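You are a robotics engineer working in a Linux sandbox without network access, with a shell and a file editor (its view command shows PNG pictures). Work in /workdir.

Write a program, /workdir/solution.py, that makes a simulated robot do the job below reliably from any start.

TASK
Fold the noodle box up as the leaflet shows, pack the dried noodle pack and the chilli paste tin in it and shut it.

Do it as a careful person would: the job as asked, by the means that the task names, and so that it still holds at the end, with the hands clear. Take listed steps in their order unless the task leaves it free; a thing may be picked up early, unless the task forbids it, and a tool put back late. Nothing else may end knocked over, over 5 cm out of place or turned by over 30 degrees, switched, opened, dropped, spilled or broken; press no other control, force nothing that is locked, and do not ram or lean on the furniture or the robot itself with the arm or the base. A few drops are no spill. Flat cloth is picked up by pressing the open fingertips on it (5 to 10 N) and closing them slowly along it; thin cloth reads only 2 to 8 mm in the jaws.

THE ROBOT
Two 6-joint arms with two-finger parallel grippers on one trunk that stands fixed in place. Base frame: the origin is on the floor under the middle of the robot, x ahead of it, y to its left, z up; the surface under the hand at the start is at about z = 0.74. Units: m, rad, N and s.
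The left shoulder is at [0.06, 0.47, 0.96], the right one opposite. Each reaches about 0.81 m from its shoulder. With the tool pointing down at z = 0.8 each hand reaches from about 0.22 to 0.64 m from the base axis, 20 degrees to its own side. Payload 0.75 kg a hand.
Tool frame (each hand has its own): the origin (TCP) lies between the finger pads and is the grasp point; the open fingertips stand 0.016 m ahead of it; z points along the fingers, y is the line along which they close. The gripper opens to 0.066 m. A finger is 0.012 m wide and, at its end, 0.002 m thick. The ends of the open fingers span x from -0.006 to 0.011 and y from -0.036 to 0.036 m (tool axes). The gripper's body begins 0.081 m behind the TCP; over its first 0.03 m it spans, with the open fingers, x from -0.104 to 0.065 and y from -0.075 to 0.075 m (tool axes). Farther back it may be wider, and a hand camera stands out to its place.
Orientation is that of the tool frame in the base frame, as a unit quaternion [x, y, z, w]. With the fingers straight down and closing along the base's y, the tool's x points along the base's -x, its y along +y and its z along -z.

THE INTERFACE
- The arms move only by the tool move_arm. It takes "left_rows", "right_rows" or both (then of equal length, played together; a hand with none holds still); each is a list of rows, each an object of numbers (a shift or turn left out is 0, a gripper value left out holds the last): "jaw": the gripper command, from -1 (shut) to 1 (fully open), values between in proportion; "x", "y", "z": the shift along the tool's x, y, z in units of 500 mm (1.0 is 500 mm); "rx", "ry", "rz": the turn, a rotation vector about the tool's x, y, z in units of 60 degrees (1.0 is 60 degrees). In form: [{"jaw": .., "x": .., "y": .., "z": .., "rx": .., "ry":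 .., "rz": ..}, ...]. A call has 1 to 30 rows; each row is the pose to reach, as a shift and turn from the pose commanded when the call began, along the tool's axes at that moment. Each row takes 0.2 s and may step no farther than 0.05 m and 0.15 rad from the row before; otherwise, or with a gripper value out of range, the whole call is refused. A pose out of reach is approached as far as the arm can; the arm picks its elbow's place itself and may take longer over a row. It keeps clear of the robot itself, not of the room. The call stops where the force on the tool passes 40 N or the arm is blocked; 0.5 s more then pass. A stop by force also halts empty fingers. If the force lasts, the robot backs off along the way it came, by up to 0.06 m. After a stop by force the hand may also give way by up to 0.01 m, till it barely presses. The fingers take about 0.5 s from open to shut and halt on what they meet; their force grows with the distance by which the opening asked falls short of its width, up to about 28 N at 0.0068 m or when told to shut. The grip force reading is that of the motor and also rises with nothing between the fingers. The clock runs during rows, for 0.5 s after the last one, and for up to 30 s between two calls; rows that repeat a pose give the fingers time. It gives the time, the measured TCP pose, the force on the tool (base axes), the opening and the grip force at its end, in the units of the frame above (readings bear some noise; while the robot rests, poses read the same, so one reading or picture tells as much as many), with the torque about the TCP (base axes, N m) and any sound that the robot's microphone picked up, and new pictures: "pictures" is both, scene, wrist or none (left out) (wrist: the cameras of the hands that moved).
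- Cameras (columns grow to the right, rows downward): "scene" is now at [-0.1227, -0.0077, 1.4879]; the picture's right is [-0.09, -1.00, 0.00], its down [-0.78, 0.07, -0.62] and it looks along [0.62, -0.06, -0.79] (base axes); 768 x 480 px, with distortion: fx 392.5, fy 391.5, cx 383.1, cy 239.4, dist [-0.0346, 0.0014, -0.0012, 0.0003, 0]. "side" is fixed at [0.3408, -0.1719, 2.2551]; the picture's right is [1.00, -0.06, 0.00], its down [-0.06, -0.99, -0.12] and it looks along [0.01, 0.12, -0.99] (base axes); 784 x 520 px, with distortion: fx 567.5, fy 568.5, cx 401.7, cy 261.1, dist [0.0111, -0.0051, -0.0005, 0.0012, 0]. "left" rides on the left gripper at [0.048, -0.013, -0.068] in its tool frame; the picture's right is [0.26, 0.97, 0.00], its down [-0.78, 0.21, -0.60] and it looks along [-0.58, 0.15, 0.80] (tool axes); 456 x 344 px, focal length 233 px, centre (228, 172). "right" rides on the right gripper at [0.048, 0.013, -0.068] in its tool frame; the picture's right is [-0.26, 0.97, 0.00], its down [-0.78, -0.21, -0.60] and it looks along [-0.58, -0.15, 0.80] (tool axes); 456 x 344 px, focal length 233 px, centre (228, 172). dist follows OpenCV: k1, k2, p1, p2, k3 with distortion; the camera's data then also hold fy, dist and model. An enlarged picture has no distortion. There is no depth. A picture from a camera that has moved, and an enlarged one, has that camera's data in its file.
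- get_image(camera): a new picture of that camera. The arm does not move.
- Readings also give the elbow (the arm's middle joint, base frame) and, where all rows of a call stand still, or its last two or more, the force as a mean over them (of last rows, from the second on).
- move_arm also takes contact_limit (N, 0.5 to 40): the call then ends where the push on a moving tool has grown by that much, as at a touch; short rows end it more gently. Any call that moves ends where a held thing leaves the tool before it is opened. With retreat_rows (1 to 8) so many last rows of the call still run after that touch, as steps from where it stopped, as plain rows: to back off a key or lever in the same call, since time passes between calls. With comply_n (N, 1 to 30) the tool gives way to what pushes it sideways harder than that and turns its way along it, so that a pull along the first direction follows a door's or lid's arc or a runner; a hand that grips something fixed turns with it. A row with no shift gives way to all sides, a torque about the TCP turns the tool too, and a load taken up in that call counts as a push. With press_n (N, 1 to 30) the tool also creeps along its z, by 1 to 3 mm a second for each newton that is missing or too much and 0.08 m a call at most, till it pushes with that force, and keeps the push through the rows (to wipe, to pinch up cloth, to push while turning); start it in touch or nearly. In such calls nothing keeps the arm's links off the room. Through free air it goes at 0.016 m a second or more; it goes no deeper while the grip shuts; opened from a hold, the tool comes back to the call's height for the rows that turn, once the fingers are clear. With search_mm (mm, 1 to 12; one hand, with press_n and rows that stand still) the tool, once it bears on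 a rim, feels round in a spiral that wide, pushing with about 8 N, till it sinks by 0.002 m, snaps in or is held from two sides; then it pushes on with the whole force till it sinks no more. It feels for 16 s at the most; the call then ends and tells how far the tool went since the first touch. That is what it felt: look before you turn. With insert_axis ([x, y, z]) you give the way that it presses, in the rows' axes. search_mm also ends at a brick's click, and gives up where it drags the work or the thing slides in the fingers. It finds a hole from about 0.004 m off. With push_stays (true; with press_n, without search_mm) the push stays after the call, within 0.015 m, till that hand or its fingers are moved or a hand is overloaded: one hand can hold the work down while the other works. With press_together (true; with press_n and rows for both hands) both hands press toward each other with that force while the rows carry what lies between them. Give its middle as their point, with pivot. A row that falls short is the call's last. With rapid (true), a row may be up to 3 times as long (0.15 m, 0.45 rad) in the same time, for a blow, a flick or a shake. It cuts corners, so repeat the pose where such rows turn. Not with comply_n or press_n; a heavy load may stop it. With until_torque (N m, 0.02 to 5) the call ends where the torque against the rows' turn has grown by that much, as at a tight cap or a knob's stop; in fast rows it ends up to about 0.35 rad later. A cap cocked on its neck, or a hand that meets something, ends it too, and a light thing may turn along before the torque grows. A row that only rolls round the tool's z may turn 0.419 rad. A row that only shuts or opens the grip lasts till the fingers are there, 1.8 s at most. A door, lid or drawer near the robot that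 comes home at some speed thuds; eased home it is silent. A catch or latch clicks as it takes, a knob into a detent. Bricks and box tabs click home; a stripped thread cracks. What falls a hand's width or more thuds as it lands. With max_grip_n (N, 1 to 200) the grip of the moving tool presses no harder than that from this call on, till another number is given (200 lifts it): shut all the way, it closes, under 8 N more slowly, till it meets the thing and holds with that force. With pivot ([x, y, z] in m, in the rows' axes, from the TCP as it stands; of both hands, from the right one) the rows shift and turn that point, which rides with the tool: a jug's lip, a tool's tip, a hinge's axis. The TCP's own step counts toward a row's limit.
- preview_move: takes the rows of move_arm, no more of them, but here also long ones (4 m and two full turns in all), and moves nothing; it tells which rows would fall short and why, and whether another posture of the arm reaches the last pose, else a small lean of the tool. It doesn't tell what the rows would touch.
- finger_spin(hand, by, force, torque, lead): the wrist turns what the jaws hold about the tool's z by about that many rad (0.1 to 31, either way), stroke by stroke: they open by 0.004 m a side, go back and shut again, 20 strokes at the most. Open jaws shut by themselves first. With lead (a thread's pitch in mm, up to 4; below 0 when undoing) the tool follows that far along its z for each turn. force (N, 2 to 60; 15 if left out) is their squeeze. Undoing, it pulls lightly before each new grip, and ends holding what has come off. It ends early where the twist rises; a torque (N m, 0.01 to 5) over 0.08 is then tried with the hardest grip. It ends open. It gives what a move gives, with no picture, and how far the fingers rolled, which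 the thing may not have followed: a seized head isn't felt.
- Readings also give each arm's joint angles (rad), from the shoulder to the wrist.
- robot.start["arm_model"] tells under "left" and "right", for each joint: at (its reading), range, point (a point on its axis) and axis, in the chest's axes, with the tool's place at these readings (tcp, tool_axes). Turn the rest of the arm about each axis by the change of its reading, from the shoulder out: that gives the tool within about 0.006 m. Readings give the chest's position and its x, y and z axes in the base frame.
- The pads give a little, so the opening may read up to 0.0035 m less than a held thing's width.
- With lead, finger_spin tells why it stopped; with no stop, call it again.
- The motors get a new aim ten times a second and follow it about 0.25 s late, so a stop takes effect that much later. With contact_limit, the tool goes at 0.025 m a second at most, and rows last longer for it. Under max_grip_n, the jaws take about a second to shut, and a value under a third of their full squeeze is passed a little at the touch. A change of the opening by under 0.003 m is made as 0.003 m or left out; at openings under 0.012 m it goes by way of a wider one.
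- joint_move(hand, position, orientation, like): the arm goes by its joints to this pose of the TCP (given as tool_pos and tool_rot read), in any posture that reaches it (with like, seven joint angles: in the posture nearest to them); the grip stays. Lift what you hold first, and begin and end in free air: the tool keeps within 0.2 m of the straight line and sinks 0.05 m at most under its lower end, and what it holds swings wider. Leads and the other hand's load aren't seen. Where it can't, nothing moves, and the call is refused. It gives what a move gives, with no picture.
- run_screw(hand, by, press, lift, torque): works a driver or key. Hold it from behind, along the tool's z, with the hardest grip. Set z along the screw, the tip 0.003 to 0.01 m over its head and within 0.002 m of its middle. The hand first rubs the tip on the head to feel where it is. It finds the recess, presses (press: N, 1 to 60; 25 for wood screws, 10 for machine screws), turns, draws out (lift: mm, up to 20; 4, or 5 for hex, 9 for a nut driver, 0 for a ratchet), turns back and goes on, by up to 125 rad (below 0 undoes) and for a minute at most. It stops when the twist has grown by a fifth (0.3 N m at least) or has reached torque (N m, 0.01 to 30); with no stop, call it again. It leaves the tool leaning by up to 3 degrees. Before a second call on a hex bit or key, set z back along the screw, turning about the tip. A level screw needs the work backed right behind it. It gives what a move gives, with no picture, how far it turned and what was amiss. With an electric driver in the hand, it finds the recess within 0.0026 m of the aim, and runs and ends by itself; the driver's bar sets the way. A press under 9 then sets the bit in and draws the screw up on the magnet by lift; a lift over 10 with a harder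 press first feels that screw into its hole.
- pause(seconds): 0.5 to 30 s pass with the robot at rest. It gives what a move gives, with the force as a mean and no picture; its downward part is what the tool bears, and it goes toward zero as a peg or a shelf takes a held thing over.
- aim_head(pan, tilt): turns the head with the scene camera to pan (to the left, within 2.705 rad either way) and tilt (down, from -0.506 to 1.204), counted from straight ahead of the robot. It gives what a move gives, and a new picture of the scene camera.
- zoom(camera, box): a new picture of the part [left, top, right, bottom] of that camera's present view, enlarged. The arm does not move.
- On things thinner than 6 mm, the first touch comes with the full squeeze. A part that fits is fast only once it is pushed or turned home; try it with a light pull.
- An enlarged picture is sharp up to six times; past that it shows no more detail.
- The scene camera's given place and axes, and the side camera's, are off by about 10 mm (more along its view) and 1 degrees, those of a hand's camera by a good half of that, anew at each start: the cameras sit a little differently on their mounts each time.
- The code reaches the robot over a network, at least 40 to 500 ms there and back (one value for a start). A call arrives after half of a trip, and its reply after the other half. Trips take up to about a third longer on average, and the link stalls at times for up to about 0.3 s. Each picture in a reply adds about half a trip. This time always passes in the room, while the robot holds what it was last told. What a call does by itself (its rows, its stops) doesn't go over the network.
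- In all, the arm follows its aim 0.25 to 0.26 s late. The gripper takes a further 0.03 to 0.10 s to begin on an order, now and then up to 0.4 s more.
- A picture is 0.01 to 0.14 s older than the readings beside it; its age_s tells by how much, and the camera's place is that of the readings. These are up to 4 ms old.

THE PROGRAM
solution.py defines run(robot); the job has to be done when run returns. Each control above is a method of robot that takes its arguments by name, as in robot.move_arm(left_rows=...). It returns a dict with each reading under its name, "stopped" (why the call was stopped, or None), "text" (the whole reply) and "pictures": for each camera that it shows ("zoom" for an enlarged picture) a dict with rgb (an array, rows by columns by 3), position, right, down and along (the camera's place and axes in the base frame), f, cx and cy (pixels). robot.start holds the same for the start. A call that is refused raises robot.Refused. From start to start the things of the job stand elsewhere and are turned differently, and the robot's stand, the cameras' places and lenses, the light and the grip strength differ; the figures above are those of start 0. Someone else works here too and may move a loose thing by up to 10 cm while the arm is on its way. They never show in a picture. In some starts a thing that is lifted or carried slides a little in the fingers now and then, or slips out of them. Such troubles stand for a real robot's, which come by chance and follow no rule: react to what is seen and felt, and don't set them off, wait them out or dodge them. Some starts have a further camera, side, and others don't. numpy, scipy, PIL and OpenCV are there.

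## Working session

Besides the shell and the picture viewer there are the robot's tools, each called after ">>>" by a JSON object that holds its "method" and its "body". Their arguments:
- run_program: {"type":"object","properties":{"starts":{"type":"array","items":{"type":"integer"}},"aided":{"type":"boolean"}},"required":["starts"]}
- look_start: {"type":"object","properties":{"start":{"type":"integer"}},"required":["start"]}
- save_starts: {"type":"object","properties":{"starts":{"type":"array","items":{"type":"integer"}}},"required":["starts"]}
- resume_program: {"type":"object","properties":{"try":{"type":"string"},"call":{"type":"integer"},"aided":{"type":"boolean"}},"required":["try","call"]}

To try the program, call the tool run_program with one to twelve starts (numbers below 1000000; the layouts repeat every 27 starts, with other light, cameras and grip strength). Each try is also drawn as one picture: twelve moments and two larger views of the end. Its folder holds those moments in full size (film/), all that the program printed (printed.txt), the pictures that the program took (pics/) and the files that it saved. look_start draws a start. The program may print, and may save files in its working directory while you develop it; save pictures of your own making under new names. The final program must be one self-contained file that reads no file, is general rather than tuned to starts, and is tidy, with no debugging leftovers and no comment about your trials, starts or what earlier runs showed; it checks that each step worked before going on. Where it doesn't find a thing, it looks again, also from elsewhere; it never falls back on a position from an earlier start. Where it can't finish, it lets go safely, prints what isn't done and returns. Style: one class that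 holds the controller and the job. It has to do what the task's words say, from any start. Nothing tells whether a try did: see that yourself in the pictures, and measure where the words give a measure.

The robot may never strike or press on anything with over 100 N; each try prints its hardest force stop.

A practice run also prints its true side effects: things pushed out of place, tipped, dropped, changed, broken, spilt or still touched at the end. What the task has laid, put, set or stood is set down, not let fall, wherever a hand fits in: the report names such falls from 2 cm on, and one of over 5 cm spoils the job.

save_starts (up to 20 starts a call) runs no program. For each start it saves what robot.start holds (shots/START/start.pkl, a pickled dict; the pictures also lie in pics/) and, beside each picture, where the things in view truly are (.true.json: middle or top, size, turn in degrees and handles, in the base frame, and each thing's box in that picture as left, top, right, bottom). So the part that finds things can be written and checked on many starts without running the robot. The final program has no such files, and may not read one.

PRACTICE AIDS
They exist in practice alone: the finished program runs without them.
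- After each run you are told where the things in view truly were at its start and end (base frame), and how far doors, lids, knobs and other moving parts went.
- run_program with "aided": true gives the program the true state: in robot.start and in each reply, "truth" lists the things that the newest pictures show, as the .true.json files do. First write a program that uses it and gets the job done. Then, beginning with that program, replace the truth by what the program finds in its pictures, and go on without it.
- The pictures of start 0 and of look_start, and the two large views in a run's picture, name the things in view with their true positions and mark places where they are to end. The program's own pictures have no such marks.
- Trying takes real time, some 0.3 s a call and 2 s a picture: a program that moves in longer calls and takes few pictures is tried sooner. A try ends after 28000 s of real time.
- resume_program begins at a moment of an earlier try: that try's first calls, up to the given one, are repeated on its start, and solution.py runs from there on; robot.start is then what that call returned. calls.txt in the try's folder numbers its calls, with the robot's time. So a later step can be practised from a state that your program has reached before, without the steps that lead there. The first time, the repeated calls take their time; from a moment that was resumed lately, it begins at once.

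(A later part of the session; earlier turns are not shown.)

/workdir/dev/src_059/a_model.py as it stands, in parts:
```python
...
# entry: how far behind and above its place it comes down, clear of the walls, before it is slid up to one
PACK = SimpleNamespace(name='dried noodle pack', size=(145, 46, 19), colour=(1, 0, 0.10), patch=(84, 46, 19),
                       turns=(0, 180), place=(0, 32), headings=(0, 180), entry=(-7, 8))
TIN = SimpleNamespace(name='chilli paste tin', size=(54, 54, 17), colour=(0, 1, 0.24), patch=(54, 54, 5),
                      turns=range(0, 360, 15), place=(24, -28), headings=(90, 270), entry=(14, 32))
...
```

View /workdir/runs/059_start55/film.png

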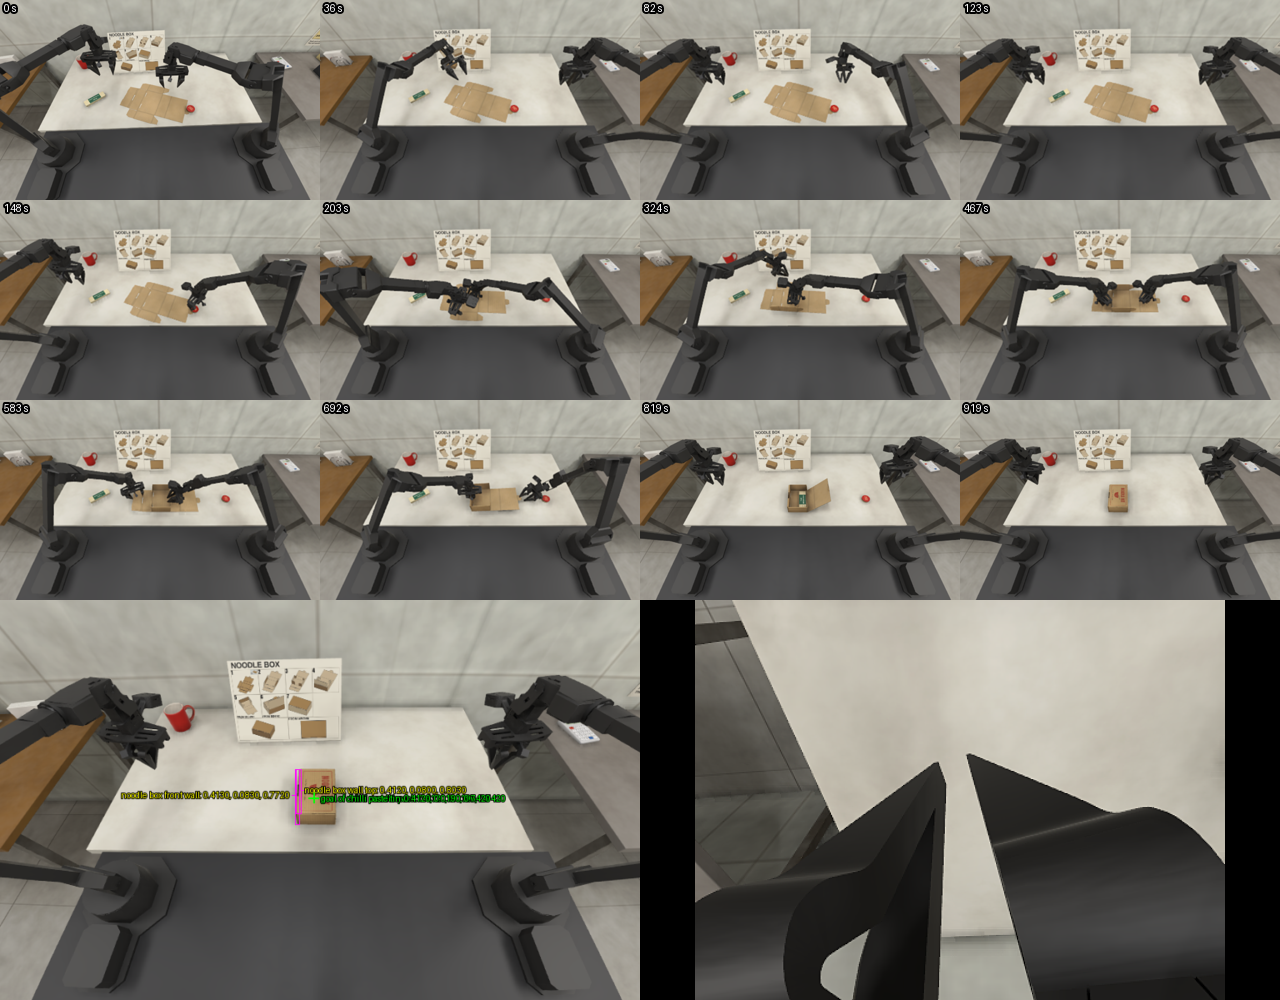

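```bash
cd /workdir; for n in 55 56 61 63 59; do echo == $n; grep -h '\] \(find\|close\|packed\)' runs/059_start$n/log.txt | sed 's/dried noodle //; s/chilli paste //; s/ z 0.7.*//; s/array//; s/  */ /g' | tr '\n' ';' ; echo; done | cut -c1-1500; grep -h OBS runs/059_start*/log.txt | awk '{for(i=1;i<=NF;i++) if($i=="moved" && $(i+1)>9) print}' | cut -c1-120 | head -30
```

```text
== 55
[86] find pack at [0.466 0.436 2.246] err [16.6 0.6] 1.9;[87] find tin at [ 0.335 -0.212 0. ] err [0.1 0.8] -0.0;[89] close tin at [ 0.336 -0.212 0. ] err [0.6 1.3] -0.0;[92] close tin at [ 0.336 -0.212 0. ] err [0.9 1.1] -0.0;[99] find tin at [ 0.416 -0.44 0. ] err [-0.2 0.8] 0.0;[294] packed pack False (([ -36., -412., 9.]), -53.0, 0);[295] find pack at [0.456 0.44 2.206] err [6. 4.8] -0.4;[298] close pack at [0.449 0.436 2.221] err [-0.6 1. ] 0.5;[301] close pack at [0.45 0.436 2.232] err [-0.2 0.9] 1.1;[309] packed pack True (([ 2., 31., 11.]), -180.0, 0);[310] packed tin False (([ -9., 464., 8.]), -3.0, 0);[311] find tin at [ 0.416 -0.44 0. ] err [-0.2 0.8] 0.0;[314] close tin at [ 0.417 -0.441 0. ] err [ 0.8 -0.2] 0.0;[317] close tin at [ 0.417 -0.44 0. ] err [1.3 0.3] 0.0;[326] packed tin True (([ 24., -23., 10.]), -93.0, 0);
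== 56
[84] find pack at [0.365 0.414 0.942] err [11.4 0.3] -0.1;[85] find tin at [ 0.576 -0.214 0. ] err [-1.3 1.6] -0.0;[87] close tin at [ 0.578 -0.215 0. ] err [-0.1 0.3] -0.0;[90] close tin at [ 0.578 -0.215 0. ] err [-0.1 0.8] -0.0;[97] find tin at [ 0.415 -0.442 0. ] err [0.6 1.9] 0.0;[294] packed pack False (([ 55., 438., 9.]), 54.0, 0);[295] find pack at [0.365 0.414 0.951] err [11.2 0.3] 0.4;[298] close pack at [0.353 0.415 0.951] err [-1.1 0.6] 0.4;[300] close pack at [0.353 0.415 0.954] err [-1.3 0.7] 0.6;[303] close pack at [0.353 0.415 0.951] err [-1.2 0.5] 0.4;[312] packed pack True (([ 2., 33., 11.]), 179.0, 0);[313] packed tin False (([ -10., -422., 8.]), 130.0, 0);[314] find tin at [ 0.415 -0.442 0. ] err [0.6 1.9] 0.0;[317] close tin at [ 0.416 -0.442 0. ] err [1.6 1.4] 0.0;[320] close tin at [ 0.416 -0.443 0. ] err [1.6 0.9] 0.0;[328] packed tin True (([ 23., -25., 10.]), -140.0, 0);
== 61
[84] find pack at [0.37 0.351 1.442] err [6.6 4.1] 0.3;[86] close pack at [0.365 0.347 1.435] err [1.3 0. ] -0.1;[89] close pack at [0.364 0.347 1.429] err [0.7 0. ] -0.5;[96] find pack at [0.425 0.452 3.142] err [ 9.3 11.5] 0.7;[97] find tin at [ 0.4 -0.329 0. ] err [-1.5 0.5] 0.0;[99] close tin at [ 0.4 -0.329 0. ] err [-1.5 0.5] 0.0;[102] close tin at [ 0.4 -0.328 0. ] err [-1. 1.] 0.0;[109] find tin at [ 0.419 -0.441 0. ] err [-2.2 -0.3] -0.0;[311] packed pack False (([ -7., -418., 9.]), 179.0, 0);[312] find pack at [0.425 0.452 3.142] err [ 9.3 11.5] 0.7;[315] close pack at [0.42 0.44 3.142] err [ 4.3 -0.5] 0.7;[317] close pack at [0.416 0.44 3.142] err [ 0.8 -0.5] 0.7;[320] close pack at [0.417 0.44 3.142] err [ 1.3 -0.5] 0.7;[329] packed pack True (([ 1., 32., 11.]), -2.0, 0);[330] packed tin False (([-12., 463., 8.]), -120.0, 0);[331] find tin at [ 0.419 -0.441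 0. ] err [-2.2 -0.3] -0.0;[334] close tin at [ 0.42 -0.442 0. ] err [-0.7 -1.3] -0.0;[337] close tin at [ 0.421 -0.441 0. ] err [-0.1 -1. ] -0.0;[346] packed tin True (([ 22., -26., 10.]), 150.0, 0);
== 63
[84] find pack at [0.479 0.31 0.204] err [7.5 2.9] -0.8;[86] close pack at [0.472 0.308 0.217] err [-0.1 0.4] -0.0;[88] close pack at [0.471 0.307 0.211] err [-0.2 0.2] -0.4;[91] close pack at [0.472 0.307 0.214] err [0.1 0.3] -0.2;[98] find pack at [0.426 0.444 0. ] err [6.3 4.3] -0.5;[99] find tin at [ 0.541 -0.26 0. ] err [-1.7 1.4] -0.0;[101] close tin at [ 0.544 -0.262 0. ] err [ 0.8 -0.1] -0.0;[104] close tin at [ 0.543 -0.262 0. ] err [-0.2 -0.1] -0.0;[111] find tin at [ 0.417 -0.439 0. ] err [0.2 1.6] -0.0;[309] packed pack False (([ -8., -417., 9.]), 180.0, 0);[310] find pack at [0.426 0.444 3.142] err [6.3 4.3] -0.5;[313] close pack at [0.473 0.405 3.142] err [0.5 8.9] -0.5;[315] close pack at [0.473 0.397 3.142] err [-0. 0.9] -0.5;[317] close pack at [0.473 0.397 3.142] err [-0. 0.9] -0.5;[320] close pack at [0.473 0.396 3.142] err [-0. 0.4] -0.5;[329] packed pack True (([ 4., 33., 11.]), -1.0, 0);[330] packed tin False (([-12., 463., 8.]), -156.0, 0);[331] find tin at [ 0.417 -0.439 0. ] err [0.2 1.6] -0.0;[334] close tin at [ 0.418 -0.445 0. ] err [ 1.3 -4.6] -0.0;[337] close tin at [ 0.419 -0.443 0. ] err [ 2.7 -2.6] -0.0;[346] packed tin True (([ 25., -24., 10.]), 114.0, 0);
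== 59
[84] find pack at [0.438 0.348 0.857] err [6.9 5.2] 0.0;[86] close pack at [0.431 0.343 0.852] err [-0.3 0.6] -0.2;[88] close pack at [0.431 0.343 0.852] err [-0.2 0.6] -0.2;[91] close pack at [0.431 0.343 0.852] err [-0.2 0.8] -0.2;[98] find pack at [0.426 0.438 3.142] err [ 6.7 -3. ] -0.1;[99] find tin at [ 0.279 -0.366 0. ] err [0.2 1.2] -0.0;[314] packed pack False (([ -7., 464., 9.]), 0.0, 0);[315] find pack at [0.425 0.438 3.142] err [ 5.8 -3. ] -0.1;[318] close pack at [0.418 0.441 3.142] err [-1.2 0.5] -0.1;[321] close pack at [0.418 0.442 3.142] err [-0.7 1. ] -0.1;[330] packed pack True (([ 5., 34., 11.]), 179.0, 0);[331] packed tin False (([ 132., -343., 8.]), -99.0, 0);[332] find tin at [ 0.279 -0.366 0. ] err [0.2 1.2] -0.0;[335] close tin at [ 0.281 -0.367 0. ] err [1.5 0.1] -0.0;[338] close tin at [ 0.28 -0.367 0. ] err [0.5 0.1] -0.0;[346] packed tin True (([ 28., -26., 10.]), -40.0, 0);
[94] OBS bring_to:868 0.3s err -0.5 0.6 -0.1  moved 11 q0.96
[106] OBS bring_to:868 0.4s err 0.8 0.3 0.2  moved 13 q0.96
[108] OBS bring_to:868 0.3s err 0.4 -0.9 0.1  moved 11 q0.96
[118] OBS bring_to:868 0.2s err -0.0 0.0 0.2  moved 11 q0.96
[111] OBS bring_to:868 0.3s err -0.2 0.3 0.3  moved 35 q0.98
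```

>>> {"method": "run_program", "body": {"starts": [58,60,62,64,65,66,67,68,69,72,73,74], "aided": true}}

```text
start 58: the program ran to its end; ended at 935 s after 366 calls; force stops 0; side effects: none; picture: runs/060_start58/film.png
truly, at the start (base frame, m): noodle box middle [0.421, 0.048, 0.741], turned 146.0 degrees; dried noodle pack middle [0.385, 0.323, 0.749], turned -3.0 degrees; noodle box inside top [0.419, 0.045, 0.742], turned 146.0 degrees; chilli paste tin middle [0.517, -0.334, 0.748], turned 82.0 degrees; noodle box lid middle [0.319, -0.106, 0.741], turned to 0.0 degrees (shut 90.0, open 0.0); noodle box lid tongue middle [0.28, -0.165, 0.741], turned to 0.0 degrees (shut 90.0, open 0.0); noodle box right front ear middle [0.367, 0.187, 0.741], turned to -0.0 degrees (shut 90.0, open 0.0); noodle box back wall middle [0.369, -0.03, 0.741], turned to -0.0 degrees (shut 90.0, open 0.0); noodle box right side middle [0.319, 0.115, 0.741], turned to 0.0 degrees (shut 90.0, open 0.0); noodle box left back ear middle [0.487, -0.086, 0.741], turned to 0.0 degrees (shut 90.0, open 0.0); noodle box front wall middle [0.472, 0.125, 0.741], turned to -0.0 degrees (shut 90.0, open 0.0); noodle box wall top middle [0.491, 0.154, 0.741], turned to -0.0 degrees (shut 90.0, open 0.0); noodle box inner wall middle [0.51, 0.183, 0.741], turned to -0.0 degrees (shut 90.0, open 0.0); noodle box right back ear middle [0.272, 0.057, 0.741], turned to 0.0 degrees (shut 90.0, open 0.0); noodle box left side middle [0.523, -0.02, 0.741], turned to 0.0 degrees (shut 90.0, open 0.0); noodle box left front ear middle [0.57, 0.052, 0.741], turned to -0.0 degrees (shut 90.0, open 0.0)
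truly, at the end (base frame, m): noodle box middle [0.406, 0.022, 0.741], turned 180.0 degrees; dried noodle pack middle [0.403, -0.01, 0.751], turned 180.0 degrees; noodle box inside top [0.406, 0.019, 0.742], turned 180.0 degrees; chilli paste tin middle [0.382, 0.043, 0.75], turned -25.0 degrees; noodle box wall top middle [0.406, 0.08, 0.803], turned to 91.2 degrees (shut 90.0, open 0.0); noodle box lid tongue middle [0.406, 0.08, 0.793], turned to 81.5 degrees (shut 90.0, open 0.0); noodle box right front ear middle [0.342, 0.081, 0.772], turned to 89.7 degrees (shut 90.0, open 0.0); noodle box front wall middle [0.406, 0.084, 0.772], turned to 89.2 degrees (shut 90.0, open 0.0); noodle box inner wall middle [0.406, 0.076, 0.772], turned to 90.0 degrees (shut 90.0, open 0.0); noodle box left front ear middle [0.47, 0.081, 0.772], turned to 89.6 degrees (shut 90.0, open 0.0)
truly, parts that move: noodle box lid turns from 90 (shut) to 0 (open) degrees: 0 at the start, -0.1 to 89.9 on the way, 89.9 at the end; noodle box lid tongue turns from 90 (shut) to 0 (open) degrees: 0 at the start, 0 to 114.9 on the way, 81.5 at the end; noodle box right front ear turns from 90 (shut) to 0 (open) degrees: -0 at the start, -6.7 to 148.6 on the way, 89.7 at the end; noodle box back wall turns from 90 (shut) to 0 (open) degrees: -0 at the start, -0.6 to 90.4 on the way, 90.3 at the end; noodle box right side turns from 90 (shut) to 0 (open) degrees: 0 at the start, 0 to 144.2 on the way, 89.1 at the end; noodle box left back ear turns from 90 (shut) to 0 (open) degrees: 0 at the start, 0 to 150.5 on the way, 89.8 at the end; noodle box front wall turns from 90 (shut) to 0 (open) degrees: -0 at the start, -0.4 to 90.4 on the way, 89.2 at the end; noodle box wall top turns from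 90 (shut) to 0 (open) degrees: -0 at the start, -0 to 102.2 on the way, 91.2 at the end
cal 26 3.3 vs truth [1.4 0.6] 0.25
[188] 3 S+=86 S-=88
[234] 5 S+=86 S-=89 F+=87 F-=87 B+=86 B-=89
[276] 6 FW=89 WT=87 IW=94
[302] 7 BW=43 LID=0 TG=67
[366] 9 S-=89 S+=89 F-=90 F+=90 B-=90 B+=90 FW=89 WT=91 IW=90 BW=90 LID=90 TG=82
The box is folded, packed and shut.

start 60: the program ran to its end; ended at 773 s after 329 calls; force stops 0; side effects: none; picture: runs/060_start60/film.png
truly, at the start (base frame, m): noodle box middle [0.42, -0.045, 0.741], turned 170.0 degrees; dried noodle pack middle [0.367, 0.402, 0.749], turned 80.0 degrees; noodle box inside top [0.419, -0.047, 0.742], turned 170.0 degrees; chilli paste tin middle [0.459, -0.44, 0.748], turned -48.0 degrees; noodle box lid middle [0.389, -0.226, 0.741], turned to 0.0 degrees (shut 90.0, open 0.0); noodle box lid tongue middle [0.377, -0.296, 0.741], turned to 0.0 degrees (shut 90.0, open 0.0); noodle box back wall middle [0.404, -0.137, 0.741], turned to -0.0 degrees (shut 90.0, open 0.0); noodle box left back ear middle [0.535, -0.14, 0.741], turned to 0.0 degrees (shut 90.0, open 0.0); noodle box right front ear middle [0.314, 0.061, 0.741], turned to -0.0 degrees (shut 90.0, open 0.0); noodle box right back ear middle [0.28, -0.097, 0.741], turned to 0.0 degrees (shut 90.0, open 0.0); noodle box inner wall middle [0.447, 0.115, 0.741], turned to -0.0 degrees (shut 90.0, open 0.0); noodle box wall top middle [0.441, 0.081, 0.741], turned to -0.0 degrees (shut 90.0, open 0.0); noodle box front wall middle [0.435, 0.046, 0.741], turned to -0.0 degrees (shut 90.0, open 0.0); noodle box left side middle [0.54, -0.065, 0.741], turned to 0.0 degrees (shut 90.0, open 0.0); noodle box right side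 middle [0.299, -0.024, 0.741], turned to 0.0 degrees (shut 90.0, open 0.0); leaflet middle [0.753, -0.138, 0.873], turned -100.0 degrees
truly, at the end (base frame, m): noodle box middle [0.408, 0.018, 0.741], turned 178.0 degrees; dried noodle pack middle [0.407, -0.015, 0.751], turned -2.0 degrees; noodle box inside top [0.408, 0.015, 0.742], turned 178.0 degrees; chilli paste tin middle [0.385, 0.043, 0.75], turned -140.0 degrees; noodle box wall top middle [0.41, 0.076, 0.803], turned to 90.8 degrees (shut 90.0, open 0.0); noodle box lid tongue middle [0.41, 0.076, 0.793], turned to 81.6 degrees (shut 90.0, open 0.0); noodle box right front ear middle [0.346, 0.078, 0.772], turned to 90.4 degrees (shut 90.0, open 0.0); noodle box front wall middle [0.41, 0.079, 0.772], turned to 89.2 degrees (shut 90.0, open 0.0); noodle box inner wall middle [0.41, 0.072, 0.772], turned to 90.4 degrees (shut 90.0, open 0.0); noodle box left front ear middle [0.474, 0.075, 0.772], turned to 89.9 degrees (shut 90.0, open 0.0)
truly, parts that move: noodle box lid turns from 90 (shut) to 0 (open) degrees: 0 at the start, -0.1 to 89.8 on the way, 89.8 at the end; noodle box lid tongue turns from 90 (shut) to 0 (open) degrees: 0 at the start, 0 to 114.9 on the way, 81.6 at the end; noodle box back wall turns from 90 (shut) to 0 (open) degrees: -0 at the start, -0.7 to 90.5 on the way, 90.3 at the end; noodle box left back ear turns from 90 (shut) to 0 (open) degrees: 0 at the start, -2.3 to 147.6 on the way, 89.9 at the end; noodle box right front ear turns from 90 (shut) to 0 (open) degrees: -0 at the start, -5.9 to 149.5 on the way, 90.4 at the end; noodle box right back ear turns from 90 (shut) to 0 (open) degrees: 0 at the start, -0.2 to 142.4 on the way, 89.9 at the end; noodle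 box inner wall turns from 90 (shut) to 0 (open) degrees: -0 at the start, -0 to 97.3 on the way, 90.4 at the end; noodle box wall top turns from 90 (shut) to 0 (open) degrees: -0 at the start, -0 to 102.1 on the way, 90.8 at the end
cal 26 6.7 vs truth [1.  3.1] 0.3
[154] 3 S+=85 S-=88
[200] 5 S+=85 S-=89 F+=88 F-=87 B+=84 B-=87
[242] 6 FW=89 WT=86 IW=95
[268] 7 BW=43 LID=1 TG=67
[329] 9 S-=89 S+=89 F-=90 F+=90 B-=90 B+=90 FW=89 WT=91 IW=90 BW=90 LID=90 TG=82
The box is folded, packed and shut.

start 62: the program ran to its end; ended at 1006 s after 392 calls; force stops 0; side effects: none; picture: runs/060_start62/film.png
truly, at the start (base frame, m): noodle box middle [0.436, 0.047, 0.741], turned 173.0 degrees; dried noodle pack middle [0.568, 0.292, 0.749], turned -54.0 degrees; noodle box inside top [0.435, 0.044, 0.742], turned 173.0 degrees; chilli paste tin middle [0.317, -0.319, 0.748], turned -157.0 degrees; noodle box right front ear middle [0.325, 0.147, 0.741], turned to -0.0 degrees (shut 90.0, open 0.0); noodle box right side middle [0.314, 0.061, 0.741], turned to 0.0 degrees (shut 90.0, open 0.0); noodle box front wall middle [0.447, 0.138, 0.741], turned to -0.0 degrees (shut 90.0, open 0.0); noodle box wall top middle [0.451, 0.173, 0.741], turned to -0.0 degrees (shut 90.0, open 0.0); noodle box right back ear middle [0.299, -0.012, 0.741], turned to 0.0 degrees (shut 90.0, open 0.0); noodle box inner wall middle [0.455, 0.207, 0.741], turned to -0.0 degrees (shut 90.0, open 0.0); noodle box back wall middle [0.425, -0.046, 0.741], turned to -0.0 degrees (shut 90.0, open 0.0); noodle box lid middle [0.414, -0.136, 0.741], turned to 0.0 degrees (shut 90.0, open 0.0); noodle box lid tongue middle [0.406, -0.206, 0.741], turned to 0.0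 degrees (shut 90.0, open 0.0); noodle box left front ear middle [0.567, 0.118, 0.741], turned to -0.0 degrees (shut 90.0, open 0.0); noodle box left side middle [0.557, 0.032, 0.741], turned to 0.0 degrees (shut 90.0, open 0.0); noodle box left back ear middle [0.555, -0.043, 0.741], turned to 0.0 degrees (shut 90.0, open 0.0)
truly, at the end (base frame, m): noodle box middle [0.404, 0.02, 0.741], turned 178.0 degrees; dried noodle pack middle [0.402, -0.011, 0.751], turned -2.0 degrees; noodle box inside top [0.404, 0.018, 0.742], turned 178.0 degrees; chilli paste tin middle [0.38, 0.044, 0.75], turned 80.0 degrees; noodle box wall top middle [0.405, 0.078, 0.803], turned to 91.1 degrees (shut 90.0, open 0.0); noodle box lid tongue middle [0.405, 0.078, 0.793], turned to 81.4 degrees (shut 90.0, open 0.0); noodle box right front ear middle [0.341, 0.08, 0.772], turned to 91.5 degrees (shut 90.0, open 0.0); noodle box front wall middle [0.405, 0.082, 0.772], turned to 89.3 degrees (shut 90.0, open 0.0); noodle box inner wall middle [0.405, 0.075, 0.772], turned to 90.0 degrees (shut 90.0, open 0.0); noodle box left front ear middle [0.469, 0.077, 0.772], turned to 91.2 degrees (shut 90.0, open 0.0)
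truly, parts that move: noodle box right front ear turns from 90 (shut) to 0 (open) degrees: -0 at the start, -9.6 to 149.3 on the way, 91.5 at the end; noodle box right side turns from 90 (shut) to 0 (open) degrees: 0 at the start, 0 to 145.7 on the way, 89.2 at the end; noodle box front wall turns from 90 (shut) to 0 (open) degrees: -0 at the start, -0.1 to 90.5 on the way, 89.3 at the end; noodle box wall top turns from 90 (shut) to 0 (open) degrees: -0 at the start, -0 to 101.7 on the way, 91.1 at the end; noodle box right back ear turns from 90 (shut) to 0 (open) degrees: 0 at the start, 0 to 143.6 on the way, 89.7 at the end; noodle box inner wall turns from 90 (shut) to 0 (open) degrees: -0 at the start, -0.1 to 94.8 on the way, 90 at the end; noodle box back wall turns from 90 (shut) to 0 (open) degrees: -0 at the start, -0.8 to 90.6 on the way, 90.2 at the end; noodle box lid turns from 90 (shut) to 0 (open) degrees: 0 at the start, -0.1 to 90 on the way, 90 at the end
cal 26 2.6 vs truth [5.9 0.3] -0.15
[214] 3 S+=87 S-=87
[260] 5 S+=87 S-=88 F+=88 F-=87 B+=84 B-=84
[303] 6 FW=87 WT=88 IW=93
[329] 7 BW=44 LID=1 TG=67
[392] 9 S-=89 S+=89 F-=91 F+=92 B-=90 B+=90 FW=89 WT=91 IW=90 BW=90 LID=90 TG=81
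The box is folded, packed and shut.

start 64: the program ran to its end; ended at 809 s after 343 calls; force stops 0; side effects: none; picture: runs/060_start64/film.png
truly, at the start (base frame, m): noodle box middle [0.377, 0.103, 0.741], turned -179.0 degrees; dried noodle pack middle [0.547, 0.346, 0.749], turned -39.0 degrees; noodle box inside top [0.377, 0.1, 0.742], turned -179.0 degrees; chilli paste tin middle [0.409, -0.337, 0.748], turned 180.0 degrees; noodle box inner wall middle [0.372, 0.265, 0.741], turned to -0.0 degrees (shut 90.0, open 0.0); noodle box wall top middle [0.373, 0.23, 0.741], turned to -0.0 degrees (shut 90.0, open 0.0); noodle box left front ear middle [0.496, 0.192, 0.741], turned to -0.0 degrees (shut 90.0, open 0.0); noodle box front wall middle [0.374, 0.195, 0.741], turned to -0.0 degrees (shut 90.0, open 0.0); noodle box lid middle [0.381, -0.081, 0.741], turned to 0.0 degrees (shut 90.0, open 0.0); noodle box right back ear middle [0.249, 0.025, 0.741], turned to 0.0 degrees (shut 90.0, open 0.0); noodle box lid tongue middle [0.383, -0.152, 0.741], turned to 0.0 degrees (shut 90.0, open 0.0); noodle box back wall middle [0.379, 0.01, 0.741], turned to -0.0 degrees (shut 90.0, open 0.0); noodle box right side middle [0.254, 0.1, 0.741], turned to 0.0 degrees (shut 90.0, open 0.0); noodle box left side middle [0.499, 0.106, 0.741], turned to 0.0 degrees (shut 90.0, open 0.0); noodle box right front ear middle [0.253, 0.186, 0.741], turned to -0.0 degrees (shut 90.0, open 0.0); noodle box left back ear middle [0.507, 0.031, 0.741], turned to 0.0 degrees (shut 90.0, open 0.0)
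truly, at the end (base frame, m): noodle box middle [0.416, 0.02, 0.741], turned 179.0 degrees; dried noodle pack middle [0.414, -0.011, 0.751], turned -1.0 degrees; noodle box inside top [0.416, 0.017, 0.742], turned 179.0 degrees; chilli paste tin middle [0.394, 0.043, 0.75], turned 75.0 degrees; noodle box wall top middle [0.417, 0.078, 0.803], turned to 90.4 degrees (shut 90.0, open 0.0); noodle box lid tongue middle [0.417, 0.077, 0.793], turned to 81.7 degrees (shut 90.0, open 0.0); noodle box right front ear middle [0.353, 0.08, 0.772], turned to 89.8 degrees (shut 90.0, open 0.0); noodle box front wall middle [0.417, 0.081, 0.772], turned to 89.2 degrees (shut 90.0, open 0.0); noodle box inner wall middle [0.417, 0.074, 0.772], turned to 90.8 degrees (shut 90.0, open 0.0); noodle box left front ear middle [0.481, 0.077, 0.772], turned to 89.7 degrees (shut 90.0, open 0.0); noodle box right back ear middle [0.34, -0.038, 0.779], turned to 89.9 degrees (shut 90.0, open 0.0)
truly, parts that move: noodle box inner wall turns from 90 (shut) to 0 (open) degrees: -0 at the start, -0.1 to 95.6 on the way, 90.8 at the end; noodle box wall top turns from 90 (shut) to 0 (open) degrees: -0 at the start, -0 to 102.3 on the way, 90.4 at the end; noodle box left front ear turns from 90 (shut) to 0 (open) degrees: -0 at the start, -14.3 to 150.5 on the way, 89.7 at the end; noodle box front wall turns from 90 (shut) to 0 (open) degrees: -0 at the start, -0.1 to 90.4 on the way, 89.2 at the end; noodle box lid turns from 90 (shut) to 0 (open) degrees: 0 at the start, -0.1 to 89.8 on the way, 89.8 at the end; noodle box right back ear turns from 90 (shut) to 0 (open) degrees: 0 at the start, -0.3 to 145.4 on the way, 89.9 at the end; noodle box lid tongue turns from 90 (shut) to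 0 (open) degrees: 0 at the start, 0 to 115.1 on the way, 81.7 at the end; noodle box back wall turns from 90 (shut) to 0 (open) degrees: -0 at the start, -0.6 to 90.5 on the way, 90.3 at the end
cal 26 2.0 vs truth [-7.2 -0.2] 0.47
[167] 3 S+=85 S-=88
[214] 5 S+=86 S-=89 F+=87 F-=88 B+=86 B-=86
[256] 6 FW=89 WT=87 IW=94
[282] 7 BW=43 LID=1 TG=67
[343] 9 S-=89 S+=89 F-=90 F+=90 B-=90 B+=90 FW=89 WT=90 IW=91 BW=90 LID=90 TG=82
The box is folded, packed and shut.

start 65: the program ran to its end; ended at 962 s after 395 calls; force stops 0; side effects: none; picture: runs/060_start65/film.png
truly, at the start (base frame, m): noodle box middle [0.37, 0.105, 0.741], turned -155.0 degrees; dried noodle pack middle [0.365, 0.444, 0.749], turned -118.0 degrees; noodle box inside top [0.371, 0.103, 0.742], turned -155.0 degrees; chilli paste tin middle [0.518, -0.339, 0.748], turned -59.0 degrees; noodle box right back ear middle [0.285, -0.017, 0.741], turned to 0.0 degrees (shut 90.0, open 0.0); noodle box back wall middle [0.409, 0.021, 0.741], turned to -0.0 degrees (shut 90.0, open 0.0); noodle box lid middle [0.448, -0.061, 0.741], turned to 0.0 degrees (shut 90.0, open 0.0); noodle box right side middle [0.259, 0.054, 0.741], turned to 0.0 degrees (shut 90.0, open 0.0); noodle box lid tongue middle [0.478, -0.125, 0.741], turned to 0.0 degrees (shut 90.0, open 0.0); noodle box left front ear middle [0.444, 0.235, 0.741], turned to -0.0 degrees (shut 90.0, open 0.0); noodle box wall top middle [0.316, 0.221, 0.741], turned to -0.0 degrees (shut 90.0, open 0.0); noodle box inner wall middle [0.301, 0.252, 0.741], turned to -0.0 degrees (shut 90.0, open 0.0); noodle box front wall middle [0.331, 0.189, 0.741], turned to -0.0 degrees (shut 90.0, open 0.0); noodle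 box left side middle [0.48, 0.157, 0.741], turned to 0.0 degrees (shut 90.0, open 0.0); noodle box left back ear middle [0.518, 0.092, 0.741], turned to 0.0 degrees (shut 90.0, open 0.0); noodle box right front ear middle [0.223, 0.132, 0.741], turned to -0.0 degrees (shut 90.0, open 0.0)
truly, at the end (base frame, m): noodle box middle [0.404, 0.025, 0.741], turned 180.0 degrees; dried noodle pack middle [0.406, -0.007, 0.751], turned 0.0 degrees; noodle box inside top [0.404, 0.022, 0.742], turned 180.0 degrees; chilli paste tin middle [0.379, 0.046, 0.75], turned -164.0 degrees; noodle box wall top middle [0.404, 0.083, 0.803], turned to 90.3 degrees (shut 90.0, open 0.0); noodle box lid tongue middle [0.404, 0.083, 0.793], turned to 81.7 degrees (shut 90.0, open 0.0); noodle box right front ear middle [0.34, 0.084, 0.772], turned to 90.7 degrees (shut 90.0, open 0.0); noodle box front wall middle [0.404, 0.087, 0.772], turned to 89.1 degrees (shut 90.0, open 0.0); noodle box inner wall middle [0.404, 0.079, 0.772], turned to 90.8 degrees (shut 90.0, open 0.0); noodle box left front ear middle [0.468, 0.083, 0.772], turned to 90.8 degrees (shut 90.0, open 0.0)
truly, parts that move: noodle box right back ear turns from 90 (shut) to 0 (open) degrees: 0 at the start, -0.5 to 146.2 on the way, 90 at the end; noodle box back wall turns from 90 (shut) to 0 (open) degrees: -0 at the start, -0.6 to 90.5 on the way, 90.4 at the end; noodle box lid turns from 90 (shut) to 0 (open) degrees: 0 at the start, -0.1 to 89.8 on the way, 89.8 at the end; noodle box right side turns from 90 (shut) to 0 (open) degrees: 0 at the start, 0 to 146.7 on the way, 89 at the end; noodle box lid tongue turns from 90 (shut) to 0 (open) degrees: 0 at the start, 0 to 115.4 on the way, 81.7 at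 the end; noodle box left front ear turns from 90 (shut) to 0 (open) degrees: -0 at the start, -13.5 to 149.6 on the way, 90.8 at the end; noodle box wall top turns from 90 (shut) to 0 (open) degrees: -0 at the start, -0 to 101.9 on the way, 90.3 at the end; noodle box inner wall turns from 90 (shut) to 0 (open) degrees: -0 at the start, -0.1 to 94.7 on the way, 90.8 at the end
cal 26 3.4 vs truth [ 4.9 -3. ] -0.52
[206] 3 S+=87 S-=88
[252] 5 S+=88 S-=88 F+=87 F-=88 B+=86 B-=85
[294] 6 FW=87 WT=87 IW=94
[320] 7 BW=44 LID=1 TG=67
While packing the noodles and the tin: the chilli paste tin has been moved
[395] 9 S-=89 S+=89 F-=91 F+=91 B-=90 B+=90 FW=89 WT=90 IW=91 BW=90 LID=90 TG=82
The box is folded, packed and shut.

start 66: the program ran to its end; ended at 864 s after 358 calls; force stops 0; side effects: none; picture: runs/060_start66/film.png
truly, at the start (base frame, m): noodle box middle [0.439, 0.017, 0.741], turned 155.0 degrees; dried noodle pack middle [0.506, 0.382, 0.749], turned 132.0 degrees; noodle box inside top [0.438, 0.015, 0.742], turned 155.0 degrees; chilli paste tin middle [0.406, -0.31, 0.748], turned -167.0 degrees; noodle box right front ear middle [0.366, 0.148, 0.741], turned to -0.0 degrees (shut 90.0, open 0.0); noodle box lid middle [0.36, -0.149, 0.741], turned to 0.0 degrees (shut 90.0, open 0.0); noodle box back wall middle [0.399, -0.067, 0.741], turned to -0.0 degrees (shut 90.0, open 0.0); noodle box right side middle [0.329, 0.07, 0.741], turned to 0.0 degrees (shut 90.0, open 0.0); noodle box right back ear middle [0.29, 0.005, 0.741], turned to 0.0 degrees (shut 90.0, open 0.0); noodle box lid tongue middle [0.329, -0.213, 0.741], turned to 0.0 degrees (shut 90.0, open 0.0); noodle box wall top middle [0.494, 0.132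, 0.741], turned to -0.0 degrees (shut 90.0, open 0.0); noodle box front wall middle [0.479, 0.101, 0.741], turned to -0.0 degrees (shut 90.0, open 0.0); noodle box inner wall middle [0.509, 0.163, 0.741], turned to -0.0 degrees (shut 90.0, open 0.0); noodle box left back ear middle [0.523, -0.106, 0.741], turned to 0.0 degrees (shut 90.0, open 0.0); noodle box left side middle [0.549, -0.035, 0.741], turned to 0.0 degrees (shut 90.0, open 0.0); noodle box left front ear middle [0.586, 0.043, 0.741], turned to -0.0 degrees (shut 90.0, open 0.0)
truly, at the end (base frame, m): noodle box middle [0.405, 0.024, 0.741], turned 179.0 degrees; dried noodle pack middle [0.404, -0.008, 0.751], turned -2.0 degrees; noodle box inside top [0.405, 0.021, 0.742], turned 179.0 degrees; chilli paste tin middle [0.382, 0.049, 0.75], turned 71.0 degrees; noodle box wall top middle [0.407, 0.082, 0.803], turned to 91.4 degrees (shut 90.0, open 0.0); noodle box lid tongue middle [0.407, 0.082, 0.793], turned to 81.6 degrees (shut 90.0, open 0.0); noodle box right front ear middle [0.343, 0.084, 0.772], turned to 90.6 degrees (shut 90.0, open 0.0); noodle box front wall middle [0.407, 0.085, 0.772], turned to 89.2 degrees (shut 90.0, open 0.0); noodle box inner wall middle [0.407, 0.078, 0.772], turned to 89.9 degrees (shut 90.0, open 0.0); noodle box left front ear middle [0.471, 0.081, 0.772], turned to 89.5 degrees (shut 90.0, open 0.0)
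truly, parts that move: noodle box right front ear turns from 90 (shut) to 0 (open) degrees: -0 at the start, -8.2 to 149.5 on the way, 90.6 at the end; noodle box lid turns from 90 (shut) to 0 (open) degrees: 0 at the start, -0.1 to 89.9 on the way, 89.9 at the end; noodle box back wall turns from 90 (shut) to 0 (open) degrees: -0 at the start, -0.6 to 90.5 on the way, 90.3 at the end; noodle box right side turns from 90 (shut) to 0 (open) degrees: 0 at the start, 0 to 145 on the way, 89.2 at the end; noodle box right back ear turns from 90 (shut) to 0 (open) degrees: 0 at the start, -0.5 to 143.9 on the way, 89.9 at the end; noodle box lid tongue turns from 90 (shut) to 0 (open) degrees: 0 at the start, 0 to 115.4 on the way, 81.6 at the end; noodle box wall top turns from 90 (shut) to 0 (open) degrees: -0 at the start, -0 to 102.1 on the way, 91.4 at the end; noodle box front wall turns from 90 (shut) to 0 (open) degrees: -0 at the start, -0.1 to 90.4 on the way, 89.2 at the end
cal 26 2.2 vs truth [ 2.8 -5.2] -0.68
[177] 3 S+=85 S-=89
[223] 5 S+=87 S-=89 F+=88 F-=87 B+=85 B-=85
[269] 6 FW=88 WT=88 IW=94
[295] 7 BW=43 LID=1 TG=67
[358] 9 S-=89 S+=89 F-=90 F+=91 B-=90 B+=90 FW=89 WT=91 IW=90 BW=90 LID=90 TG=82
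The box is folded, packed and shut.

start 67: the program ran to its end; ended at 866 s after 360 calls; force stops 0; side effects: none; picture: runs/060_start67/film.png
truly, at the start (base frame, m): noodle box middle [0.374, -0.02, 0.741], turned 148.0 degrees; dried noodle pack middle [0.47, 0.297, 0.749], turned 125.0 degrees; noodle box inside top [0.373, -0.023, 0.742], turned 148.0 degrees; chilli paste tin middle [0.509, -0.357, 0.748], turned 71.0 degrees; noodle box right front ear middle [0.317, 0.117, 0.741], turned to -0.0 degrees (shut 90.0, open 0.0); noodle box right side middle [0.271, 0.045, 0.741], turned to 0.0 degrees (shut 90.0, open 0.0); noodle box front wall middle [0.424, 0.058, 0.741], turned to -0.0 degrees (shut 90.0, open 0.0); noodle box wall top middle [0.442, 0.087, 0.741], turned to -0.0 degrees (shut 90.0, open 0.0); noodle box inner wall middle [0.461, 0.117, 0.741], turned to -0.0 degrees (shut 90.0, open 0.0); noodle box lid middle [0.276, -0.176, 0.741], turned to 0.0 degrees (shut 90.0, open 0.0); noodle box left back ear middle [0.444, -0.152, 0.741], turned to 0.0 degrees (shut 90.0, open 0.0); noodle box back wall middle [0.325, -0.1, 0.741], turned to -0.0 degrees (shut 90.0, open 0.0); noodle box right back ear middle [0.225, -0.015, 0.741], turned to 0.0 degrees (shut 90.0, open 0.0); noodle box lid tongue middle [0.239, -0.236, 0.741], turned to 0.0 degrees (shut 90.0, open 0.0); noodle box left side middle [0.478, -0.085, 0.741], turned to 0.0 degrees (shut 90.0, open 0.0); noodle box left front ear middle [0.523, -0.012, 0.741], turned to -0.0 degrees (shut 90.0, open 0.0)
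truly, at the end (base frame, m): noodle box middle [0.403, 0.023, 0.741], turned 179.0 degrees; dried noodle pack middle [0.401, -0.009, 0.751], turned 0.0 degrees; noodle box inside top [0.403, 0.02, 0.742], turned 179.0 degrees; chilli paste tin middle [0.379, 0.046, 0.75], turned -35.0 degrees; noodle box wall top middle [0.404, 0.081, 0.803], turned to 90.4 degrees (shut 90.0, open 0.0); noodle box lid tongue middle [0.404, 0.081, 0.793], turned to 81.7 degrees (shut 90.0, open 0.0); noodle box right front ear middle [0.34, 0.082, 0.772], turned to 90.6 degrees (shut 90.0, open 0.0); noodle box front wall middle [0.404, 0.085, 0.772], turned to 89.2 degrees (shut 90.0, open 0.0); noodle box inner wall middle [0.404, 0.077, 0.772], turned to 90.8 degrees (shut 90.0, open 0.0); noodle box left front ear middle [0.468, 0.08, 0.772], turned to 90.5 degrees (shut 90.0, open 0.0)
truly, parts that move: noodle box right front ear turns from 90 (shut) to 0 (open) degrees: -0 at the start, -8.4 to 149.1 on the way, 90.6 at the end; noodle box right side turns from 90 (shut) to 0 (open) degrees: 0 at the start, 0 to 145.2 on the way, 89.1 at the end; noodle box front wall turns from 90 (shut) to 0 (open) degrees: -0 at the start, -0.2 to 90.4 on the way, 89.2 at the end; noodle box wall top turns from 90 (shut) to 0 (open) degrees: -0 at the start, -0 to 102.2 on the way, 90.4 at the end; noodle box inner wall turns from 90 (shut) to 0 (open) degrees: -0 at the start, -0.1 to 95.8 on the way, 90.8 at the end; noodle box lid turns from 90 (shut) to 0 (open) degrees: 0 at the start, -0.2 to 89.8 on the way, 89.8 at the end; noodle box left back ear turns from 90 (shut) to 0 (open) degrees: 0 at the start, 0 to 149.2 on the way, 89.9 at the end; noodle box back wall turns from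 90 (shut) to 0 (open) degrees: -0 at the start, -0.6 to 90.5 on the way, 90.3 at the end
cal 26 2.8 vs truth [ 5.7 -3.4] -0.12
[179] 3 S+=86 S-=88
[228] 5 S+=87 S-=88 F+=87 F-=88 B+=83 B-=88
[270] 6 FW=88 WT=87 IW=94
[296] 7 BW=44 LID=1 TG=67
[360] 9 S-=89 S+=89 F-=90 F+=91 B-=90 B+=90 FW=89 WT=90 IW=91 BW=90 LID=90 TG=82
The box is folded, packed and shut.

start 68: the program ran to its end; ended at 804 s after 343 calls; force stops 0; side effects: none; picture: runs/060_start68/film.png
truly, at the start (base frame, m): noodle box middle [0.347, 0.141, 0.741], turned 150.0 degrees; dried noodle pack middle [0.36, 0.545, 0.749], turned 88.0 degrees; noodle box inside top [0.346, 0.138, 0.742], turned 150.0 degrees; chilli paste tin middle [0.506, -0.306, 0.748], turned 122.0 degrees; noodle box lid middle [0.254, -0.018, 0.741], turned to 0.0 degrees (shut 90.0, open 0.0); noodle box back wall middle [0.3, 0.06, 0.741], turned to -0.0 degrees (shut 90.0, open 0.0); noodle box lid tongue middle [0.218, -0.079, 0.741], turned to 0.0 degrees (shut 90.0, open 0.0); noodle box left back ear middle [0.42, 0.011, 0.741], turned to 0.0 degrees (shut 90.0, open 0.0); noodle box right back ear middle [0.198, 0.142, 0.741], turned to 0.0 degrees (shut 90.0, open 0.0); noodle box left side middle [0.452, 0.079, 0.741], turned to 0.0 degrees (shut 90.0, open 0.0); noodle box inner wall middle [0.429, 0.28, 0.741], turned to -0.0 degrees (shut 90.0, open 0.0); noodle box wall top middle [0.412, 0.251, 0.741], turned to -0.0 degrees (shut 90.0, open 0.0); noodle box right side middle [0.242, 0.203, 0.741], turned to 0.0 degrees (shut 90.0, open 0.0); noodle box front wall middle [0.394, 0.22, 0.741], turned to -0.0 degrees (shut 90.0, open 0.0); noodle box right front ear middle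 [0.286, 0.277, 0.741], turned to -0.0 degrees (shut 90.0, open 0.0); noodle box left front ear middle [0.496, 0.153, 0.741], turned to -0.0 degrees (shut 90.0, open 0.0)
truly, at the end (base frame, m): noodle box middle [0.403, 0.021, 0.741], turned 180.0 degrees; dried noodle pack middle [0.36, 0.545, 0.749], turned 88.0 degrees; noodle box inside top [0.403, 0.019, 0.742], turned 180.0 degrees; chilli paste tin middle [0.413, -0.444, 0.748], turned 107.0 degrees; noodle box lid tongue middle [0.402, -0.168, 0.877], turned to 67.5 degrees (shut 90.0, open 0.0); noodle box lid middle [0.402, -0.13, 0.825], turned to 1.4 degrees (shut 90.0, open 0.0); noodle box wall top middle [0.403, 0.08, 0.803], turned to 88.1 degrees (shut 90.0, open 0.0); noodle box right front ear middle [0.339, 0.08, 0.772], turned to 89.9 degrees (shut 90.0, open 0.0); noodle box front wall middle [0.403, 0.083, 0.772], turned to 88.8 degrees (shut 90.0, open 0.0); noodle box inner wall middle [0.403, 0.076, 0.773], turned to 93.1 degrees (shut 90.0, open 0.0); noodle box left front ear middle [0.467, 0.08, 0.772], turned to 90.0 degrees (shut 90.0, open 0.0); noodle box back wall middle [0.403, -0.064, 0.763], turned to 42.3 degrees (shut 90.0, open 0.0)
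truly, parts that move: noodle box lid turns from 90 (shut) to 0 (open) degrees: 0 at the start, -0.1 to 9.4 on the way, 1.4 at the end; noodle box back wall turns from 90 (shut) to 0 (open) degrees: -0 at the start, -0.8 to 88.5 on the way, 42.3 at the end; noodle box lid tongue turns from 90 (shut) to 0 (open) degrees: 0 at the start, 0 to 115.6 on the way, 67.5 at the end; noodle box left back ear turns from 90 (shut) to 0 (open) degrees: 0 at the start, -3.5 to 150.1 on the way, 88.2 at the end; noodle box right back ear turns from 90 (shut) to 0 (open) degrees: 0 at the start, -0.5 to 145.7 on the way, 85.7 at the end; noodle box left side turns from 90 (shut) to 0 (open) degrees: 0 at the start, 0 to 147.6 on the way, 88.9 at the end; noodle box inner wall turns from 90 (shut) to 0 (open) degrees: -0 at the start, -0.1 to 96.1 on the way, 93.1 at the end; noodle box wall top turns from 90 (shut) to 0 (open) degrees: -0 at the start, -0 to 102.1 on the way, 88.1 at the end
cal 26 2.5 vs truth [5.9 2.3] 0.06
[184] 3 S+=85 S-=88
[231] 5 S+=86 S-=88 F+=87 F-=88 B+=86 B-=88
[274] 6 FW=89 WT=88 IW=94
[300] 7 BW=43 LID=2 TG=68
While packing the noodles and the tin: the dried noodle pack has been moved
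While packing the noodles and the tin: the dried noodle pack has been moved
While packing the noodles and the tin: the dried noodle pack has been moved
While packing the noodles and the tin: the dried noodle pack has been moved
Not done: packing the noodles and the tin, shutting the lid

start 69: the program ran to its end; ended at 882 s after 355 calls; force stops 0; side effects: none; picture: runs/060_start69/film.png
truly, at the start (base frame, m): noodle box middle [0.423, 0.042, 0.741], turned -169.0 degrees; dried noodle pack middle [0.34, 0.369, 0.749], turned -112.0 degrees; noodle box inside top [0.424, 0.039, 0.742], turned -169.0 degrees; chilli paste tin middle [0.322, -0.342, 0.748], turned 21.0 degrees; noodle box right front ear middle [0.287, 0.103, 0.741], turned to -0.0 degrees (shut 90.0, open 0.0); noodle box wall top middle [0.399, 0.167, 0.741], turned to -0.0 degrees (shut 90.0, open 0.0); noodle box front wall middle [0.406, 0.132, 0.741], turned to -0.0 degrees (shut 90.0, open 0.0); noodle box inner wall middle [0.392, 0.201, 0.741], turned to -0.0 degrees (shut 90.0, open 0.0); noodle box right back ear middle [0.311, -0.056, 0.741], turned to 0.0 degrees (shut 90.0, open 0.0); noodle box right side middle [0.304, 0.018, 0.741], turned to 0.0 degrees (shut 90.0, open 0.0); noodle box back wall middle [0.442, -0.05, 0.741], turned to -0.0 degrees (shut 90.0, open 0.0); noodle box lid middle [0.459, -0.139, 0.741], turned to 0.0 degrees (shut 90.0, open 0.0); noodle box lid tongue middle [0.473, -0.208, 0.741], turned to 0.0 degrees (shut 90.0, open 0.0); noodle box left front ear middle [0.526, 0.15, 0.741], turned to -0.0 degrees (shut 90.0, open 0.0); noodle box left side middle [0.543, 0.065, 0.741], turned to 0.0 degrees (shut 90.0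, open 0.0); noodle box left back ear middle [0.564, -0.007, 0.741], turned to 0.0 degrees (shut 90.0, open 0.0)
truly, at the end (base frame, m): noodle box middle [0.413, 0.023, 0.741], turned 179.0 degrees; dried noodle pack middle [0.413, -0.01, 0.751], turned -1.0 degrees; noodle box inside top [0.413, 0.02, 0.742], turned 179.0 degrees; chilli paste tin middle [0.391, 0.047, 0.75], turned -100.0 degrees; noodle box wall top middle [0.414, 0.081, 0.803], turned to 91.6 degrees (shut 90.0, open 0.0); noodle box lid tongue middle [0.414, 0.081, 0.793], turned to 81.4 degrees (shut 90.0, open 0.0); noodle box right front ear middle [0.35, 0.082, 0.772], turned to 91.2 degrees (shut 90.0, open 0.0); noodle box front wall middle [0.414, 0.084, 0.772], turned to 89.3 degrees (shut 90.0, open 0.0); noodle box inner wall middle [0.414, 0.077, 0.772], turned to 89.6 degrees (shut 90.0, open 0.0); noodle box left front ear middle [0.478, 0.081, 0.772], turned to 89.8 degrees (shut 90.0, open 0.0)
truly, parts that move: noodle box right front ear turns from 90 (shut) to 0 (open) degrees: -0 at the start, -6.7 to 149.3 on the way, 91.2 at the end; noodle box wall top turns from 90 (shut) to 0 (open) degrees: -0 at the start, -0 to 102.2 on the way, 91.6 at the end; noodle box front wall turns from 90 (shut) to 0 (open) degrees: -0 at the start, -0.1 to 90.4 on the way, 89.3 at the end; noodle box inner wall turns from 90 (shut) to 0 (open) degrees: -0 at the start, -0.1 to 96 on the way, 89.6 at the end; noodle box right back ear turns from 90 (shut) to 0 (open) degrees: 0 at the start, -0.6 to 140.4 on the way, 89.6 at the end; noodle box right side turns from 90 (shut) to 0 (open) degrees: 0 at the start, 0 to 144.2 on the way, 89.2 at the end; noodle box back wall turns from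 90 (shut) to 0 (open) degrees: -0 at the start, -0.7 to 90.5 on the way, 90.2 at the end; noodle box lid turns from 90 (shut) to 0 (open) degrees: 0 at the start, -0.2 to 90.1 on the way, 90.1 at the end
cal 26 2.5 vs truth [-3.6 -2.4] -0.27
[179] 3 S+=86 S-=88
[225] 5 S+=86 S-=88 F+=88 F-=87 B+=82 B-=89
[267] 6 FW=87 WT=87 IW=94
[293] 7 BW=43 LID=1 TG=67
[355] 9 S-=89 S+=89 F-=90 F+=91 B-=90 B+=90 FW=89 WT=92 IW=90 BW=90 LID=90 TG=81
The box is folded, packed and shut.

start 72: the program ran to its end; ended at 851 s after 356 calls; force stops 0; side effects: none; picture: runs/060_start72/film.png
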